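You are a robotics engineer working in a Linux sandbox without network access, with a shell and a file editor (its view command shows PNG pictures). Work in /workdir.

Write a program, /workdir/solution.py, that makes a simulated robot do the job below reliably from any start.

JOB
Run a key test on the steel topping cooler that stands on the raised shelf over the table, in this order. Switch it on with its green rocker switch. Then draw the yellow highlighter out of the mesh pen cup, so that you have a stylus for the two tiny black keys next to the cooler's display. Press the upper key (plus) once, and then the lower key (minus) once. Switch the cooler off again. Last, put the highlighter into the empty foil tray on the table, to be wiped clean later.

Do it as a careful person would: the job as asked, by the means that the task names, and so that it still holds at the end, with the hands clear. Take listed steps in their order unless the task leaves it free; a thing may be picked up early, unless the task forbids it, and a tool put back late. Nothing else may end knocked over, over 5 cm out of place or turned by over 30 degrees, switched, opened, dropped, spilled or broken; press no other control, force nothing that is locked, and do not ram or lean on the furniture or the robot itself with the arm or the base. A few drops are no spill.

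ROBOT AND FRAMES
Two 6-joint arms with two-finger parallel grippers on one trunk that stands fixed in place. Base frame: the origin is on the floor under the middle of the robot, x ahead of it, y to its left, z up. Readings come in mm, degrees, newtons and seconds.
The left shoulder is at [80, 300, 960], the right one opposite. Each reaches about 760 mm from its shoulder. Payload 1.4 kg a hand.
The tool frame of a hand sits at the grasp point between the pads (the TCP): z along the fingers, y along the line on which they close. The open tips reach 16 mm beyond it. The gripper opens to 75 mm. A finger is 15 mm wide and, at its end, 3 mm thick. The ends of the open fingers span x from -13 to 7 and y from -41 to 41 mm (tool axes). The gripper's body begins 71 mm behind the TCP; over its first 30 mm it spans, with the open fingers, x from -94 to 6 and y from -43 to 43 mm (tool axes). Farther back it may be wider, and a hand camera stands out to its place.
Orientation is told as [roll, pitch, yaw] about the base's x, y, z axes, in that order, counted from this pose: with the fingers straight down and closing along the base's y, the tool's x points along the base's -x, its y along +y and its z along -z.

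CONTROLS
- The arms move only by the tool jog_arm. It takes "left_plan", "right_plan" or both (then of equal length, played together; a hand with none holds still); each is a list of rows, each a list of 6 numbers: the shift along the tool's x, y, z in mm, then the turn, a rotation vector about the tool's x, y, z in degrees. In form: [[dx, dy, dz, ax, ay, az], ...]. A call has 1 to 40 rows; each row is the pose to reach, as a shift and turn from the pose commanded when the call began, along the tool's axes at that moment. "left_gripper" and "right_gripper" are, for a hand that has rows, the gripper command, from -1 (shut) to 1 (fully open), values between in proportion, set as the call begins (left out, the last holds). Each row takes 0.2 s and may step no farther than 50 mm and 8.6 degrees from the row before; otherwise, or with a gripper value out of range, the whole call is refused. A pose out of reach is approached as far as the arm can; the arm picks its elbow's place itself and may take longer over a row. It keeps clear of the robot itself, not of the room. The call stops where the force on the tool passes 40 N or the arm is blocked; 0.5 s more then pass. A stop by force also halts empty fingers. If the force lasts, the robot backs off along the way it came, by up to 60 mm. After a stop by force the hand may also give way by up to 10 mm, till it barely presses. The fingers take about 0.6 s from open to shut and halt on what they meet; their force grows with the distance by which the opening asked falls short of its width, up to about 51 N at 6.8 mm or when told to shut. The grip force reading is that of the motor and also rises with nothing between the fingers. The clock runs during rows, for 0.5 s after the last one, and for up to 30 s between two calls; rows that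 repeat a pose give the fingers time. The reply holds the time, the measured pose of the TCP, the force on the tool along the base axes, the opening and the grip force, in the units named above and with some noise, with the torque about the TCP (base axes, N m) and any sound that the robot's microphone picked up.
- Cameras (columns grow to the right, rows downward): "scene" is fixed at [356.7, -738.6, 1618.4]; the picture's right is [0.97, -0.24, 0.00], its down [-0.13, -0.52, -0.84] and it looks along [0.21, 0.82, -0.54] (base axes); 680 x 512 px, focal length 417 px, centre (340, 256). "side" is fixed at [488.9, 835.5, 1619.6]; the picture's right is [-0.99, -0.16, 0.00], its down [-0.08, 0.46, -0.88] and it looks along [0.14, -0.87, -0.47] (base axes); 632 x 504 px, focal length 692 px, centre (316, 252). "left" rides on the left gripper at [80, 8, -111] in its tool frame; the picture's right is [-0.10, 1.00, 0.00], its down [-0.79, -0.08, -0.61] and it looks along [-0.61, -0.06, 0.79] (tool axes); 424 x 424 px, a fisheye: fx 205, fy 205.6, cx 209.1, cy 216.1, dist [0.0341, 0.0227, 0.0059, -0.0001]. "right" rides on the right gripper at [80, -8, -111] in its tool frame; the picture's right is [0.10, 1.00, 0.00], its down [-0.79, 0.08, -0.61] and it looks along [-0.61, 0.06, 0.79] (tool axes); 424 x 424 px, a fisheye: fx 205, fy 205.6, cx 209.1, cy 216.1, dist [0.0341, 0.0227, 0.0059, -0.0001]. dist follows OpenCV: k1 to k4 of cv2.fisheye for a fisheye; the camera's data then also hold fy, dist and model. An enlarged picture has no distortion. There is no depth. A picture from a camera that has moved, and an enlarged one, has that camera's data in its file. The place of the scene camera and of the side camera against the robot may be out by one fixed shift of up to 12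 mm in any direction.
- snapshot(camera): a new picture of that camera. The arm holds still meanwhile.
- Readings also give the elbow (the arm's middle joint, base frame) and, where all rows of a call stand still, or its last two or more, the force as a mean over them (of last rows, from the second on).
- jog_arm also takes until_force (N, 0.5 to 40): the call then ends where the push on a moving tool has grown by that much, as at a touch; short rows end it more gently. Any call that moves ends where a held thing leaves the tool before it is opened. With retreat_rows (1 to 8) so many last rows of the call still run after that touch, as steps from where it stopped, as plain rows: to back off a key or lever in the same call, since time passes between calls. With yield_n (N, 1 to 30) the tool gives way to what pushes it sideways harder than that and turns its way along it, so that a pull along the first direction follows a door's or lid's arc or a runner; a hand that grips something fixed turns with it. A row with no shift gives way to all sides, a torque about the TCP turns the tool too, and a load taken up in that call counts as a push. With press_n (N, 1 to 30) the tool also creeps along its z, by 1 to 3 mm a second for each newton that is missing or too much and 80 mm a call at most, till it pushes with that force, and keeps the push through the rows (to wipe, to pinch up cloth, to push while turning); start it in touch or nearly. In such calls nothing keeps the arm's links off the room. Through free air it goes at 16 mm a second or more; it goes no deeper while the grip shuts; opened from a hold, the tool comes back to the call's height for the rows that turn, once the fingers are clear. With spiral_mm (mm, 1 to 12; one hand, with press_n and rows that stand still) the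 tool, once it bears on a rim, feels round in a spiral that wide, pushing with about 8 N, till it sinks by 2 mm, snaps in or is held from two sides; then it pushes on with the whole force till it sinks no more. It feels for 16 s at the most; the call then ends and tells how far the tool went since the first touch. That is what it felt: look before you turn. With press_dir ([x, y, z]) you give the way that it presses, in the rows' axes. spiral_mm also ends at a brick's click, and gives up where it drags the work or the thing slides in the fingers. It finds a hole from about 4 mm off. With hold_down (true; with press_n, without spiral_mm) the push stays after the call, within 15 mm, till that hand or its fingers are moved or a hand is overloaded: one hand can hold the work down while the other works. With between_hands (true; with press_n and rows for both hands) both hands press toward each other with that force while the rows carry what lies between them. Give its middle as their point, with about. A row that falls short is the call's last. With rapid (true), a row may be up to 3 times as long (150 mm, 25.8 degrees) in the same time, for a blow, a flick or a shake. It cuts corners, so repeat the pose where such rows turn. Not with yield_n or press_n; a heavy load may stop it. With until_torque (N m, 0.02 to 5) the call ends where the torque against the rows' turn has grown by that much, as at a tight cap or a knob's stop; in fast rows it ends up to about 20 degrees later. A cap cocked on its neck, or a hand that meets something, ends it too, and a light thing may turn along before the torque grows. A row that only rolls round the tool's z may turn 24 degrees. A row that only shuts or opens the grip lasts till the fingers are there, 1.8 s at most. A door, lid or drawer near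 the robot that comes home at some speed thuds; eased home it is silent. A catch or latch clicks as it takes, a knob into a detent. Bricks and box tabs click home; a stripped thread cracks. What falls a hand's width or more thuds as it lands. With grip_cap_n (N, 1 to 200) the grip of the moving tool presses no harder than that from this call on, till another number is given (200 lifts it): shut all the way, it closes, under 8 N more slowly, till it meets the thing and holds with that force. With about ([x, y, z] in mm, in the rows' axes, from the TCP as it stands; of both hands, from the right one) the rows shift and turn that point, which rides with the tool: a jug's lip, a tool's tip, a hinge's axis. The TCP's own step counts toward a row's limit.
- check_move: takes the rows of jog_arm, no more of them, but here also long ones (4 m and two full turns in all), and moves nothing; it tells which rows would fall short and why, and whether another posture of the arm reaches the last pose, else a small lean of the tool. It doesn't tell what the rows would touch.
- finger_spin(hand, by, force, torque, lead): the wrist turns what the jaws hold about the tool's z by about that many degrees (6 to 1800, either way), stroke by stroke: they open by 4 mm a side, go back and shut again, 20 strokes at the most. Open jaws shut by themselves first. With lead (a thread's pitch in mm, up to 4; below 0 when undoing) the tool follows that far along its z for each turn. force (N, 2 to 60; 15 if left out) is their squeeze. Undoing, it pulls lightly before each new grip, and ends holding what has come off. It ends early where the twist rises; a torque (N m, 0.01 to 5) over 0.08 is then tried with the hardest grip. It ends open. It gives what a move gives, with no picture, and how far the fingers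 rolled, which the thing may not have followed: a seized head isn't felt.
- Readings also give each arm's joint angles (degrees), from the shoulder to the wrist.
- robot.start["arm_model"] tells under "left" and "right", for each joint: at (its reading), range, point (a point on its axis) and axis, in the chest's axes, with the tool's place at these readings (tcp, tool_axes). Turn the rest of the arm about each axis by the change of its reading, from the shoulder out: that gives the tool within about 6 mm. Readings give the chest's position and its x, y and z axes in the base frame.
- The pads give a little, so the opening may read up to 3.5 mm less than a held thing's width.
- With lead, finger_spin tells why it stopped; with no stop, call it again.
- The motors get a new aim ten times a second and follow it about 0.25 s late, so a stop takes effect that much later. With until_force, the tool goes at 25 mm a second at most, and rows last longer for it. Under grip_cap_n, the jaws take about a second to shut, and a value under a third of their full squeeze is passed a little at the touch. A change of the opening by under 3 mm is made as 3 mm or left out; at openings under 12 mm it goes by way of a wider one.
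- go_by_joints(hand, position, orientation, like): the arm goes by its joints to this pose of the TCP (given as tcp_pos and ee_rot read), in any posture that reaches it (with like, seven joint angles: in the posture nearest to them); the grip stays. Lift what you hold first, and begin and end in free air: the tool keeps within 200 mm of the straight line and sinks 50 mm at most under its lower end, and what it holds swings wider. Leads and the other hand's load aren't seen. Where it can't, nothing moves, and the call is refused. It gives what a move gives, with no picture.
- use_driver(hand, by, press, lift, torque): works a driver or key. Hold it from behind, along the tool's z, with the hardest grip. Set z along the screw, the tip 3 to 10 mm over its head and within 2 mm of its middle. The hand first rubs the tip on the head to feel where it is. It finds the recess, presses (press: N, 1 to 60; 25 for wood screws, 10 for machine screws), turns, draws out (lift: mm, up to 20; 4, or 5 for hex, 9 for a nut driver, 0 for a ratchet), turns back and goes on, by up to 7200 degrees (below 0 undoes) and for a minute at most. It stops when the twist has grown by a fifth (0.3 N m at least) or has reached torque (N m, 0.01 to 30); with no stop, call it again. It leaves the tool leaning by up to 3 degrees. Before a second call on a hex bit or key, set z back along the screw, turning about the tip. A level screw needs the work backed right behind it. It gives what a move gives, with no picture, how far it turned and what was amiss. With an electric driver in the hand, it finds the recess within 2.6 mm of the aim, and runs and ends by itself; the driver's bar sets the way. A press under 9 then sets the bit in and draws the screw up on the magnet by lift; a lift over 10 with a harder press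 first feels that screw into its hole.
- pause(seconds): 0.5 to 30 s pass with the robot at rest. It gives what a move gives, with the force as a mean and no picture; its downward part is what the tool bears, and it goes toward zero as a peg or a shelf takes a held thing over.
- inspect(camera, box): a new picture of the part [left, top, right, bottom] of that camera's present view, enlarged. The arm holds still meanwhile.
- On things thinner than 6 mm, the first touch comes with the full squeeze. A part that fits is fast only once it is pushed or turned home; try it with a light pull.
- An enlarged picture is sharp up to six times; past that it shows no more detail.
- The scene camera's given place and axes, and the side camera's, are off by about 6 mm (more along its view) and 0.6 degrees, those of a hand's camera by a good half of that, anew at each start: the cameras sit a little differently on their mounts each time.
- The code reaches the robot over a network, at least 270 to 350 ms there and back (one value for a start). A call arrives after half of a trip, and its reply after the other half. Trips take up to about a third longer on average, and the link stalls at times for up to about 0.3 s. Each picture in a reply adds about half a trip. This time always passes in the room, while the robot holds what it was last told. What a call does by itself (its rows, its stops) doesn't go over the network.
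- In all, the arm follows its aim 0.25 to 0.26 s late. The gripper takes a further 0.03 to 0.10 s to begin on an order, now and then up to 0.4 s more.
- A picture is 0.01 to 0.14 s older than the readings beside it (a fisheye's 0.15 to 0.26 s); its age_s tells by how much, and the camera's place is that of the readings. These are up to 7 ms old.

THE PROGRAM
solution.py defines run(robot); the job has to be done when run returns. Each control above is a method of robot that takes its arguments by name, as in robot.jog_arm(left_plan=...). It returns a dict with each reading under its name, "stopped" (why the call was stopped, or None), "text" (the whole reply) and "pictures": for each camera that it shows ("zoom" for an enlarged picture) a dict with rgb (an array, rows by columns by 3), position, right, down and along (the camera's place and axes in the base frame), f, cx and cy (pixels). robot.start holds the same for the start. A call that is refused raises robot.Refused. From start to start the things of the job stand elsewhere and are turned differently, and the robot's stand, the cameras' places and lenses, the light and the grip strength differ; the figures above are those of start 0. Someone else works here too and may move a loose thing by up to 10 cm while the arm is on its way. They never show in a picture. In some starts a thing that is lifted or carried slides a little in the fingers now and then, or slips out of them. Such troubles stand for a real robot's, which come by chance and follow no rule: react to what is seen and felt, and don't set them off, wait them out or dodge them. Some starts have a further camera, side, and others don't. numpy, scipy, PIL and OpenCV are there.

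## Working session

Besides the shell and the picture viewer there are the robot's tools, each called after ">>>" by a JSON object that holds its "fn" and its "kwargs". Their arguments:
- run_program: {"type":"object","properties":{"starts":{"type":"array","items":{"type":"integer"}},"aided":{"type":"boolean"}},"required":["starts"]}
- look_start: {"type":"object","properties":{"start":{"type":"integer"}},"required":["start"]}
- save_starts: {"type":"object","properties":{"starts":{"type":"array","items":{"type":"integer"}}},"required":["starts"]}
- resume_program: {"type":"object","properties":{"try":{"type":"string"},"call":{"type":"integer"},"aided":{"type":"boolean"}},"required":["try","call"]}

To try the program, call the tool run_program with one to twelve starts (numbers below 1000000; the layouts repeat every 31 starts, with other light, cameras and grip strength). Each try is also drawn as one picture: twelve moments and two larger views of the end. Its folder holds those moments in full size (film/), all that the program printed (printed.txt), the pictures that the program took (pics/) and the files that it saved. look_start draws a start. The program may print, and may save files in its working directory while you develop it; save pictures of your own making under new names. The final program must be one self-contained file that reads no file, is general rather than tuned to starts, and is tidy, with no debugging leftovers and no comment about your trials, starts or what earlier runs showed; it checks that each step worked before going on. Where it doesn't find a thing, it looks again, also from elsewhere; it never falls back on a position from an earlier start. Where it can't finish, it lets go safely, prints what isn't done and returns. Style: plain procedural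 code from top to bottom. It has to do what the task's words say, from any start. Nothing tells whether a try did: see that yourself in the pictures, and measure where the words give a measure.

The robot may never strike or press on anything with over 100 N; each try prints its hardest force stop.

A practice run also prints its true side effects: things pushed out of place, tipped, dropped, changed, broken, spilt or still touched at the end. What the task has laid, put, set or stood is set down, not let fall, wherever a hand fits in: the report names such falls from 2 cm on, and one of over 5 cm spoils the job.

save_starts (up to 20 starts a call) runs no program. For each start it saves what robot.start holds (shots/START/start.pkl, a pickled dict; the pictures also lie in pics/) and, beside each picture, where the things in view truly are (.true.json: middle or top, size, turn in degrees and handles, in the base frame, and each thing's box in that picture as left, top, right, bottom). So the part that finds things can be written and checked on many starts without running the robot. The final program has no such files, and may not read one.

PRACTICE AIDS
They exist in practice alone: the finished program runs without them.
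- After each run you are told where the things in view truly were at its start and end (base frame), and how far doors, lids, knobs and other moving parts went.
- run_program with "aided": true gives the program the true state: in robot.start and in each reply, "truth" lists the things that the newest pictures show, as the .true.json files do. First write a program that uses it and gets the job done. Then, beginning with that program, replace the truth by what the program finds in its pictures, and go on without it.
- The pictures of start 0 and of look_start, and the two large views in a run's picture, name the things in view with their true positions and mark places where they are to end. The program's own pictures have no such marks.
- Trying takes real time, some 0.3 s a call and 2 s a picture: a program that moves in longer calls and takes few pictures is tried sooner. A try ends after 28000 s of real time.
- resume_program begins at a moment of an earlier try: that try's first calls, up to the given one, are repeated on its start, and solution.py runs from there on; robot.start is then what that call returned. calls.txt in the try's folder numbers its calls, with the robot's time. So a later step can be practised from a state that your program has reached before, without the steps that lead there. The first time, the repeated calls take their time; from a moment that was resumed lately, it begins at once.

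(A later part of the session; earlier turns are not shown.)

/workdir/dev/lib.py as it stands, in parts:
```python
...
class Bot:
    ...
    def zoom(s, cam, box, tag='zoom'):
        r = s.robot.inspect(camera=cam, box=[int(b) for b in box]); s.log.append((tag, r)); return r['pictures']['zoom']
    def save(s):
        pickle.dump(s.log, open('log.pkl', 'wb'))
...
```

>>> {"fn": "run_program", "kwargs": {"starts": [20024,20025,20026,20027,20028,20029,20030,31009,31011,31013,31023,31025]}}

```text
start 20024: the program ran to its end; ended at 387 s after 236 calls; force stops 0; side effects: none; picture: runs/030_start20024/film.png
truly, at the start (base frame, mm): topping cooler power switch middle [757.0, 259.0, 1250.0], turned to -7.0 degrees (shut -7.0, open 7.0); highlighter middle [557.0, -34.0, 914.0], turned 1.0 degrees; topping cooler warmer key middle [754.0, 229.0, 1210.0], slid to -0.0 (shut 0.0, open 2.0); topping cooler colder key middle [754.0, 229.0, 1191.0], slid to -0.0 (shut 0.0, open 2.0); foil tray middle [546.0, -276.0, 871.0], turned 34.0 degrees; mesh pen cup middle [570.0, -32.0, 899.0], turned 0.0 degrees; pan divider bar middle [736.0, 290.0, 1115.0], turned 1.0 degrees
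truly, at the end (base frame, mm): topping cooler power switch middle [757.0, 259.0, 1250.0], turned to -7.0 degrees (shut -7.0, open 7.0); highlighter middle [546.0, -280.0, 866.0], turned -149.0 degrees; topping cooler warmer key middle [754.0, 229.0, 1210.0], slid to -0.0 (shut 0.0, open 2.0); topping cooler colder key middle [754.0, 229.0, 1191.0], slid to -0.0 (shut 0.0, open 2.0); foil tray middle [561.0, -271.0, 871.0], turned 34.0 degrees; pan divider bar middle [736.0, 290.0, 1115.0], turned 1.0 degrees; mesh pen cup middle [570.0, -32.0, 899.0], turned 1.0 degrees
truly, parts that move: topping cooler power switch turns from -7 (shut) to 7 (open) degrees: -7 at the start, -7 to 7 on the way, -7 at the end; topping cooler warmer key slides from 0 (shut) to 2 (open) mm: -0 at the start, -0 to 2 on the way, -0 at the end; topping cooler colder key slides from 0 (shut) to 2 (open) mm: -0 at the start, -0 to 2 on the way, -0 at the end; desk fan speed dial turns from 0 (shut) to 180 (open) degrees: 0 at the start, 0 to 0 on the way, 0 at the end; tape roll turns from 0 (shut) to 360 (open) degrees: -0 at the start, -0 to -0 on the way, -0 at the end

start 20025: the program ran to its end; ended at 282 s after 170 calls; force stops 0; side effects: none; picture: runs/030_start20025/film.png
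truly, at the start (base frame, mm): topping cooler power switch middle [418.0, 745.0, 1250.0], turned to -7.0 degrees (shut -7.0, open 7.0); highlighter middle [452.0, 393.0, 914.0], turned 40.0 degrees; topping cooler warmer key middle [435.0, 720.0, 1210.0], slid to -0.0 (shut 0.0, open 2.0); topping cooler colder key middle [435.0, 720.0, 1191.0], slid to -0.0 (shut 0.0, open 2.0); foil tray middle [622.0, 287.0, 871.0], turned -63.0 degrees; mesh pen cup middle [461.0, 402.0, 899.0], turned 40.0 degrees
truly, at the end (base frame, mm): topping cooler power switch middle [418.0, 745.0, 1250.0], turned to -7.0 degrees (shut -7.0, open 7.0); highlighter middle [619.0, 289.0, 866.0], turned 132.0 degrees; topping cooler warmer key middle [435.0, 720.0, 1210.0], slid to -0.0 (shut 0.0, open 2.0); topping cooler colder key middle [435.0, 720.0, 1191.0], slid to -0.0 (shut 0.0, open 2.0); foil tray middle [628.0, 275.0, 871.0], turned -63.0 degrees; mesh pen cup middle [461.0, 402.0, 899.0], turned 40.0 degrees
truly, parts that move: topping cooler power switch turns from -7 (shut) to 7 (open) degrees: -7 at the start, -7 to 7 on the way, -7 at the end; topping cooler warmer key slides from 0 (shut) to 2 (open) mm: -0 at the start, -0 to 2 on the way, -0 at the end; topping cooler colder key slides from 0 (shut) to 2 (open) mm: -0 at the start, -0 to 2 on the way, -0 at the end; desk fan speed dial turns from 0 (shut) to 180 (open) degrees: 0 at the start, 0 to 0 on the way, 0 at the end; tape roll turns from 0 (shut) to 360 (open) degrees: -0 at the start, -0 to -0 on the way, -0 at the end; tray sealer power switch turns from -7 (shut) to 7 (open) degrees: -7 at the start, -7 to -7 on the way, -7 at the end

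start 20026: the program ran to its end; ended at 325 s after 201 calls; force stops 0; side effects: none; picture: runs/030_start20026/film.png
truly, at the start (base frame, mm): topping cooler power switch middle [760.0, 372.0, 1250.0], turned to -7.0 degrees (shut -7.0, open 7.0); highlighter middle [595.0, 58.0, 914.0], turned 7.0 degrees; topping cooler warmer key middle [761.0, 342.0, 1210.0], slid to -0.0 (shut 0.0, open 2.0); topping cooler colder key middle [761.0, 342.0, 1191.0], slid to -0.0 (shut 0.0, open 2.0); foil tray middle [678.0, -114.0, 871.0], turned 22.0 degrees; mesh pen cup middle [608.0, 62.0, 899.0], turned 7.0 degrees; pan divider bar middle [736.0, 400.0, 1115.0], turned 8.0 degrees
truly, at the end (base frame, mm): topping cooler power switch middle [760.0, 372.0, 1250.0], turned to -7.0 degrees (shut -7.0, open 7.0); highlighter middle [675.0, -117.0, 866.0], turned -152.0 degrees; topping cooler warmer key middle [761.0, 342.0, 1210.0], slid to -0.0 (shut 0.0, open 2.0); topping cooler colder key middle [761.0, 342.0, 1191.0], slid to -0.0 (shut 0.0, open 2.0); foil tray middle [689.0, -111.0, 871.0], turned 22.0 degrees; pan divider bar middle [736.0, 400.0, 1115.0], turned 8.0 degrees
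truly, parts that move: topping cooler power switch turns from -7 (shut) to 7 (open) degrees: -7 at the start, -7 to 7 on the way, -7 at the end; topping cooler warmer key slides from 0 (shut) to 2 (open) mm: -0 at the start, -0 to 2 on the way, -0 at the end; topping cooler colder key slides from 0 (shut) to 2 (open) mm: -0 at the start, -0 to 2 on the way, -0 at the end; tape roll turns from 0 (shut) to 360 (open) degrees: -0 at the start, -0 to -0 on the way, -0 at the end

start 20027: the program ran to its end; ended at 297 s after 176 calls; force stops 0; side effects: none; picture: runs/030_start20027/film.png
truly, at the start (base frame, mm): topping cooler power switch middle [752.0, -408.0, 1250.0], turned to -7.0 degrees (shut -7.0, open 7.0); highlighter middle [401.0, -456.0, 914.0], turned -48.0 degrees; foil tray middle [232.0, -586.0, 871.0], turned -153.0 degrees; mesh pen cup middle [411.0, -464.0, 899.0], turned -48.0 degrees; pan divider bar middle [761.0, -372.0, 1115.0], turned -47.0 degrees; pail lid middle [509.0, -408.0, 458.0], turned -126.0 degrees
truly, at the end (base frame, mm): topping cooler power switch middle [752.0, -408.0, 1250.0], turned to -7.0 degrees (shut -7.0, open 7.0); highlighter middle [230.0, -586.0, 866.0], turned 168.0 degrees; topping cooler warmer key middle [728.0, -426.0, 1210.0], slid to -0.0 (shut 0.0, open 2.0); topping cooler colder key middle [728.0, -426.0, 1191.0], slid to -0.0 (shut 0.0, open 2.0); foil tray middle [239.0, -585.0, 871.0], turned -153.0 degrees; mesh pen cup middle [410.0, -462.0, 899.0], turned -47.0 degrees; pan divider bar middle [761.0, -372.0, 1115.0], turned -47.0 degrees
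truly, parts that move: topping cooler power switch turns from -7 (shut) to 7 (open) degrees: -7 at the start, -7 to 7 on the way, -7 at the end; topping cooler warmer key slides from 0 (shut) to 2 (open) mm: -0 at the start, -0 to 2 on the way, -0 at the end; topping cooler colder key slides from 0 (shut) to 2 (open) mm: -0 at the start, -0 to 2 on the way, -0 at the end; desk fan speed dial turns from 0 (shut) to 180 (open) degrees: 0 at the start, 0 to 0 on the way, 0 at the end; tape roll turns from 0 (shut) to 360 (open) degrees: -0 at the start, -0 to -0 on the way, -0 at the end

start 20028: the program ran to its end; ended at 373 s after 224 calls; force stops 0; side effects: none; picture: runs/030_start20028/film.png
truly, at the start (base frame, mm): topping cooler power switch middle [779.0, 166.0, 1250.0], turned to -7.0 degrees (shut -7.0, open 7.0); highlighter middle [555.0, -109.0, 914.0], turned -4.0 degrees; topping cooler warmer key middle [774.0, 136.0, 1210.0], slid to -0.0 (shut 0.0, open 2.0); topping cooler colder key middle [774.0, 136.0, 1191.0], slid to -0.0 (shut 0.0, open 2.0); foil tray middle [575.0, -382.0, 871.0], turned 62.0 degrees; mesh pen cup middle [568.0, -108.0, 899.0], turned -4.0 degrees; pan divider bar middle [760.0, 198.0, 1115.0], turned -4.0 degrees
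truly, at the end (base frame, mm): topping cooler power switch middle [779.0, 166.0, 1250.0], turned to -7.0 degrees (shut -7.0, open 7.0); highlighter middle [579.0, -383.0, 866.0], turned -71.0 degrees; topping cooler warmer key middle [774.0, 136.0, 1210.0], slid to -0.0 (shut 0.0, open 2.0); topping cooler colder key middle [774.0, 136.0, 1191.0], slid to -0.0 (shut 0.0, open 2.0); foil tray middle [579.0, -379.0, 871.0], turned 62.0 degrees; mesh pen cup middle [568.0, -108.0, 899.0], turned -4.0 degrees; pan divider bar middle [760.0, 198.0, 1115.0], turned -4.0 degrees
truly, parts that move: topping cooler power switch turns from -7 (shut) to 7 (open) degrees: -7 at the start, -7 to 7 on the way, -7 at the end; topping cooler warmer key slides from 0 (shut) to 2 (open) mm: -0 at the start, -0 to 2 on the way, -0 at the end; topping cooler colder key slides from 0 (shut) to 2 (open) mm: -0 at the start, -0 to 2 on the way, -0 at the end; tape roll turns from 0 (shut) to 360 (open) degrees: -0 at the start, -0 to -0 on the way, -0 at the end; tray sealer head turns from 0 (shut) to 62 (open) degrees: -0 at the start, -0 to -0 on the way, -0 at the end; tray sealer power switch turns from -7 (shut) to 7 (open) degrees: -7 at the start, -7 to -7 on the way, -7 at the end

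start 20029: the program ran to its end; ended at 303 s after 188 calls; force stops 0; side effects: none; picture: runs/030_start20029/film.png
truly, at the start (base frame, mm): topping cooler power switch middle [785.0, 441.0, 1250.0], turned to -7.0 degrees (shut -7.0, open 7.0); highlighter middle [597.0, 141.0, 914.0], turned 3.0 degrees; topping cooler warmer key middle [783.0, 411.0, 1210.0], slid to -0.0 (shut 0.0, open 2.0); topping cooler colder key middle [783.0, 411.0, 1191.0], slid to -0.0 (shut 0.0, open 2.0); foil tray middle [582.0, -43.0, 871.0], turned -167.0 degrees; mesh pen cup middle [610.0, 144.0, 899.0], turned 3.0 degrees; tray sealer power switch middle [774.0, -484.0, 891.0], turned to -7.0 degrees (shut -7.0, open 7.0)
truly, at the end (base frame, mm): topping cooler power switch middle [785.0, 441.0, 1250.0], turned to -7.0 degrees (shut -7.0, open 7.0); highlighter middle [580.0, -44.0, 866.0], turned -157.0 degrees; topping cooler warmer key middle [783.0, 411.0, 1210.0], slid to -0.0 (shut 0.0, open 2.0); topping cooler colder key middle [783.0, 411.0, 1191.0], slid to -0.0 (shut 0.0, open 2.0); foil tray middle [588.0, -42.0, 871.0], turned -167.0 degrees; mesh pen cup middle [608.0, 143.0, 899.0], turned 1.0 degrees; pan divider bar middle [762.0, 471.0, 1115.0], turned 3.0 degrees
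truly, parts that move: topping cooler power switch turns from -7 (shut) to 7 (open) degrees: -7 at the start, -7 to 6.9 on the way, -7 at the end; topping cooler warmer key slides from 0 (shut) to 2 (open) mm: -0 at the start, -0 to 2 on the way, -0 at the end; topping cooler colder key slides from 0 (shut) to 2 (open) mm: -0 at the start, -0 to 2 on the way, -0 at the end; tray sealer power switch turns from -7 (shut) to 7 (open) degrees: -7 at the start, -7 to -7 on the way, -7 at the end; desk fan speed dial turns from 0 (shut) to 180 (open) degrees: 0 at the start, 0 to 0 on the way, 0 at the end; tape roll turns from 0 (shut) to 360 (open) degrees: -0 at the start, -0 to -0 on the way, -0 at the end

start 20030: the program ran to its end; ended at 274 s after 176 calls; force stops 0; side effects: none; picture: runs/030_start20030/film.png
truly, at the start (base frame, mm): topping cooler power switch middle [403.0, 762.0, 1250.0], turned to -7.0 degrees (shut -7.0, open 7.0); highlighter middle [443.0, 411.0, 914.0], turned 41.0 degrees; topping cooler warmer key middle [421.0, 738.0, 1210.0], slid to -0.0 (shut 0.0, open 2.0); topping cooler colder key middle [421.0, 738.0, 1191.0], slid to -0.0 (shut 0.0, open 2.0); foil tray middle [699.0, 296.0, 871.0], turned 138.0 degrees; mesh pen cup middle [451.0, 420.0, 899.0], turned 41.0 degrees
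truly, at the end (base frame, mm): topping cooler power switch middle [403.0, 762.0, 1250.0], turned to -7.0 degrees (shut -7.0, open 7.0); highlighter middle [703.0, 298.0, 866.0], turned 101.0 degrees; topping cooler warmer key middle [421.0, 738.0, 1210.0], slid to -0.0 (shut 0.0, open 2.0); topping cooler colder key middle [421.0, 738.0, 1191.0], slid to -0.0 (shut 0.0, open 2.0); foil tray middle [706.0, 293.0, 871.0], turned 138.0 degrees; mesh pen cup middle [439.0, 423.0, 899.0], turned 46.0 degrees
truly, parts that move: topping cooler power switch turns from -7 (shut) to 7 (open) degrees: -7 at the start, -7 to 7 on the way, -7 at the end; topping cooler warmer key slides from 0 (shut) to 2 (open) mm: -0 at the start, -0 to 2 on the way, -0 at the end; topping cooler colder key slides from 0 (shut) to 2 (open) mm: -0 at the start, -0 to 2 on the way, -0 at the end; desk fan speed dial turns from 0 (shut) to 180 (open) degrees: 0 at the start, 0 to 0 on the way, 0 at the end; tape roll turns from 0 (shut) to 360 (open) degrees: -0 at the start, -0 to -0 on the way, -0 at the end; tray sealer head turns from 0 (shut) to 62 (open) degrees: -0 at the start, -0 to -0 on the way, -0 at the end; tray sealer power switch turns from -7 (shut) to 7 (open) degrees: -7 at the start, -7 to -7 on the way, -7 at the end

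start 31009: the program ran to its end; ended at 339 s after 203 calls; force stops 0; side effects: none; picture: runs/030_start31009/film.png
truly, at the start (base frame, mm): topping cooler power switch middle [802.0, 261.0, 1250.0], turned to -7.0 degrees (shut -7.0, open 7.0); highlighter middle [581.0, -16.0, 914.0], turned -4.0 degrees; topping cooler warmer key middle [797.0, 231.0, 1210.0], slid to -0.0 (shut 0.0, open 2.0); topping cooler colder key middle [797.0, 231.0, 1191.0], slid to -0.0 (shut 0.0, open 2.0); foil tray middle [551.0, -207.0, 871.0], turned 51.0 degrees; mesh pen cup middle [594.0, -15.0, 899.0], turned -4.0 degrees; pan divider bar middle [783.0, 293.0, 1115.0], turned -3.0 degrees
truly, at the end (base frame, mm): topping cooler power switch middle [802.0, 261.0, 1250.0], turned to -7.0 degrees (shut -7.0, open 7.0); highlighter middle [547.0, -209.0, 866.0], turned 170.0 degrees; topping cooler warmer key middle [797.0, 231.0, 1210.0], slid to -0.0 (shut 0.0, open 2.0); topping cooler colder key middle [797.0, 231.0, 1191.0], slid to -0.0 (shut 0.0, open 2.0); foil tray middle [554.0, -205.0, 871.0], turned 51.0 degrees; pan divider bar middle [783.0, 293.0, 1115.0], turned -3.0 degrees
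truly, parts that move: topping cooler power switch turns from -7 (shut) to 7 (open) degrees: -7 at the start, -7 to 7 on the way, -7 at the end; topping cooler warmer key slides from 0 (shut) to 2 (open) mm: -0 at the start, -0 to 2 on the way, -0 at the end; topping cooler colder key slides from 0 (shut) to 2 (open) mm: -0 at the start, -0 to 2 on the way, -0 at the end; tape roll turns from 0 (shut) to 360 (open) degrees: -0 at the start, -0 to -0 on the way, -0 at the end; tray sealer power switch turns from -7 (shut) to 7 (open) degrees: -7 at the start, -7 to -7 on the way, -7 at the end

start 31011: the program ran to its end; ended at 337 s after 208 calls; force stops 0; side effects: none; picture: runs/030_start31011/film.png
truly, at the start (base frame, mm): topping cooler power switch middle [800.0, 228.0, 1250.0], turned to -7.0 degrees (shut -7.0, open 7.0); highlighter middle [584.0, -53.0, 914.0], turned -3.0 degrees; topping cooler warmer key middle [795.0, 198.0, 1210.0], slid to -0.0 (shut 0.0, open 2.0); topping cooler colder key middle [795.0, 198.0, 1191.0], slid to -0.0 (shut 0.0, open 2.0); foil tray middle [554.0, -335.0, 871.0], turned 136.0 degrees; mesh pen cup middle [596.0, -51.0, 899.0], turned -3.0 degrees; pan divider bar middle [780.0, 260.0, 1115.0], turned -2.0 degrees
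truly, at the end (base frame, mm): topping cooler power switch middle [800.0, 228.0, 1250.0], turned to -7.0 degrees (shut -7.0, open 7.0); highlighter middle [556.0, -333.0, 866.0], turned 127.0 degrees; topping cooler warmer key middle [795.0, 198.0, 1210.0], slid to -0.0 (shut 0.0, open 2.0); topping cooler colder key middle [795.0, 198.0, 1191.0], slid to -0.0 (shut 0.0, open 2.0); foil tray middle [559.0, -337.0, 871.0], turned 136.0 degrees; pan divider bar middle [780.0, 260.0, 1115.0], turned -2.0 degrees; mesh pen cup middle [596.0, -51.0, 899.0], turned -3.0 degrees
truly, parts that move: topping cooler power switch turns from -7 (shut) to 7 (open) degrees: -7 at the start, -7 to 7 on the way, -7 at the end; topping cooler warmer key slides from 0 (shut) to 2 (open) mm: -0 at the start, -0 to 2 on the way, -0 at the end; topping cooler colder key slides from 0 (shut) to 2 (open) mm: -0 at the start, -0 to 2 on the way, -0 at the end; desk fan speed dial turns from 0 (shut) to 180 (open) degrees: 0 at the start, 0 to 0 on the way, 0 at the end; tape roll turns from 0 (shut) to 360 (open) degrees: -0 at the start, -0 to -0 on the way, -0 at the end; tray sealer power switch turns from -7 (shut) to 7 (open) degrees: -7 at the start, -7 to -7 on the way, -7 at the end

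start 31013: the program ran to its end; ended at 337 s after 213 calls; force stops 0; side effects: none; picture: runs/030_start31013/film.png
truly, at the start (base frame, mm): topping cooler power switch middle [806.0, 249.0, 1250.0], turned to -7.0 degrees (shut -7.0, open 7.0); highlighter middle [578.0, -22.0, 914.0], turned -5.0 degrees; topping cooler warmer key middle [800.0, 220.0, 1210.0], slid to -0.0 (shut 0.0, open 2.0); topping cooler colder key middle [800.0, 220.0, 1191.0], slid to -0.0 (shut 0.0, open 2.0); foil tray middle [512.0, -320.0, 871.0], turned -78.0 degrees; mesh pen cup middle [591.0, -21.0, 899.0], turned -5.0 degrees
truly, at the end (base frame, mm): topping cooler power switch middle [806.0, 249.0, 1250.0], turned to -7.0 degrees (shut -7.0, open 7.0); highlighter middle [509.0, -318.0, 866.0], turned 36.0 degrees; topping cooler warmer key middle [800.0, 220.0, 1210.0], slid to -0.0 (shut 0.0, open 2.0); topping cooler colder key middle [800.0, 220.0, 1191.0], slid to -0.0 (shut 0.0, open 2.0); foil tray middle [516.0, -327.0, 871.0], turned -78.0 degrees; pan divider bar middle [787.0, 282.0, 1115.0], turned -5.0 degrees
truly, parts that move: topping cooler power switch turns from -7 (shut) to 7 (open) degrees: -7 at the start, -7 to 7 on the way, -7 at the end; topping cooler warmer key slides from 0 (shut) to 2 (open) mm: -0 at the start, -0 to 2 on the way, -0 at the end; topping cooler colder key slides from 0 (shut) to 2 (open) mm: -0 at the start, -0 to 2 on the way, -0 at the end; desk fan speed dial turns from 0 (shut) to 180 (open) degrees: 0 at the start, 0 to 0 on the way, 0 at the end; tape roll turns from 0 (shut) to 360 (open) degrees: -0 at the start, -0 to -0 on the way, -0 at the end; tray sealer power switch turns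 from -7 (shut) to 7 (open) degrees: -7 at the start, -7 to -7 on the way, -7 at the end; tray sealer head turns from 0 (shut) to 62 (open) degrees: -0 at the start, -0 to -0 on the way, -0 at the end

start 31023: the program ran to its end; ended at 345 s after 220 calls; force stops 0; side effects: none; picture: runs/030_start31023/film.png
truly, at the start (base frame, mm): topping cooler power switch middle [792.0, 318.0, 1250.0], turned to -7.0 degrees (shut -7.0, open 7.0); highlighter middle [605.0, 18.0, 914.0], turned 3.0 degrees; topping cooler warmer key middle [790.0, 288.0, 1210.0], slid to -0.0 (shut 0.0, open 2.0); topping cooler colder key middle [790.0, 288.0, 1191.0], slid to -0.0 (shut 0.0, open 2.0); foil tray middle [652.0, -277.0, 871.0], turned -85.0 degrees; mesh pen cup middle [617.0, 20.0, 899.0], turned 3.0 degrees; pan divider bar middle [769.0, 348.0, 1115.0], turned 3.0 degrees
truly, at the end (base frame, mm): topping cooler power switch middle [792.0, 318.0, 1250.0], turned to -7.0 degrees (shut -7.0, open 7.0); highlighter middle [647.0, -267.0, 866.0], turned 140.0 degrees; topping cooler warmer key middle [790.0, 288.0, 1210.0], slid to -0.0 (shut 0.0, open 2.0); topping cooler colder key middle [790.0, 288.0, 1191.0], slid to -0.0 (shut 0.0, open 2.0); foil tray middle [658.0, -288.0, 871.0], turned -85.0 degrees; pan divider bar middle [769.0, 348.0, 1115.0], turned 3.0 degrees
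truly, parts that move: topping cooler power switch turns from -7 (shut) to 7 (open) degrees: -7 at the start, -7 to 7 on the way, -7 at the end; topping cooler warmer key slides from 0 (shut) to 2 (open) mm: -0 at the start, -0 to 2 on the way, -0 at the end; topping cooler colder key slides from 0 (shut) to 2 (open) mm: -0 at the start, -0 to 2 on the way, -0 at the end; desk fan speed dial turns from 0 (shut) to 180 (open) degrees: 0 at the start, 0 to 0 on the way, 0 at the end; tape roll turns from 0 (shut) to 360 (open) degrees: -0 at the start, -0 to -0 on the way, -0 at the end; tray sealer power switch turns from -7 (shut) to 7 (open) degrees: -7 at the start, -7 to -7 on the way, -7 at the end; tray sealer head turns from 0 (shut) to 62 (open) degrees: -0 at the start, -0 to -0 on the way, -0 at the end

start 31025: the program ran to its end; ended at 292 s after 170 calls; force stops 0; side effects: none; picture: runs/030_start31025/film.png
truly, at the start (base frame, mm): topping cooler power switch middle [700.0, -439.0, 1250.0], turned to -7.0 degrees (shut -7.0, open 7.0); highlighter middle [346.0, -463.0, 914.0], turned -51.0 degrees; foil tray middle [132.0, -623.0, 871.0], turned 11.0 degrees; mesh pen cup middle [356.0, -472.0, 899.0], turned -51.0 degrees; pan divider bar middle [711.0, -404.0, 1115.0], turned -51.0 degrees; power adaptor middle [606.0, -676.0, 865.0], turned -36.0 degrees; pail lid middle [458.0, -423.0, 458.0], turned -129.0 degrees
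truly, at the end (base frame, mm): topping cooler power switch middle [700.0, -439.0, 1250.0], turned to -7.0 degrees (shut -7.0, open 7.0); highlighter middle [131.0, -633.0, 866.0], turned -86.0 degrees; topping cooler warmer key middle [675.0, -456.0, 1210.0], slid to -0.0 (shut 0.0, open 2.0); topping cooler colder key middle [675.0, -456.0, 1191.0], slid to -0.0 (shut 0.0, open 2.0); foil tray middle [132.0, -626.0, 871.0], turned 12.0 degrees; pan divider bar middle [711.0, -404.0, 1115.0], turned -51.0 degrees; mesh pen cup middle [356.0, -471.0, 899.0], turned -51.0 degrees; spice shaker middle [652.0, -571.0, 1415.0], turned -103.0 degrees
truly, parts that move: topping cooler power switch turns from -7 (shut) to 7 (open) degrees: -7 at the start, -7 to 7 on the way, -7 at the end; topping cooler warmer key slides from 0 (shut) to 2 (open) mm: -0 at the start, -0 to 2 on the way, -0 at the end; topping cooler colder key slides from 0 (shut) to 2 (open) mm: -0 at the start, -0 to 2 on the way, -0 at the end; desk fan speed dial turns from 0 (shut) to 180 (open) degrees: 0 at the start, 0 to 0 on the way, 0 at the end; tape roll turns from 0 (shut) to 360 (open) degrees: -0 at the start, -0 to -0 on the way, -0 at the end; tray sealer power switch turns from -7 (shut) to 7 (open) degrees: -7 at the start, -7 to -7 on the way, -7 at the end; tray sealer head turns from 0 (shut) to 62 (open) degrees: -0 at the start, -0 to -0 on the way, -0 at the end
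```

```bash
cd /workdir; cmp solution.py runs/030_start31025/solution.py && echo same; cp solution.py bak/solution030.py; cat runs/030_*/printed.txt | wc -c; python3 - <<'E'
from PIL import Image
import glob
runs=sorted(glob.glob('runs/030_*')); M=Image.new('RGB',(6*200,2*200))
for k,r in enumerate(runs):
    M.paste(Image.open(sorted(glob.glob(r+'/pics/*zoom.png'))[-1]).resize((200,200)),(k%6*200,k//6*200))
M.save('v/a.png')
E
```

```text
same
0
```

View /workdir/v/a.png

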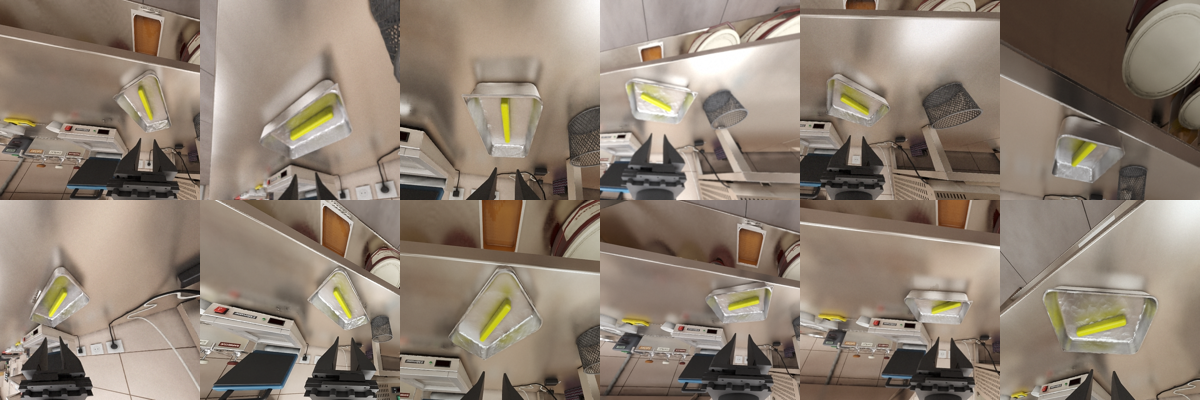

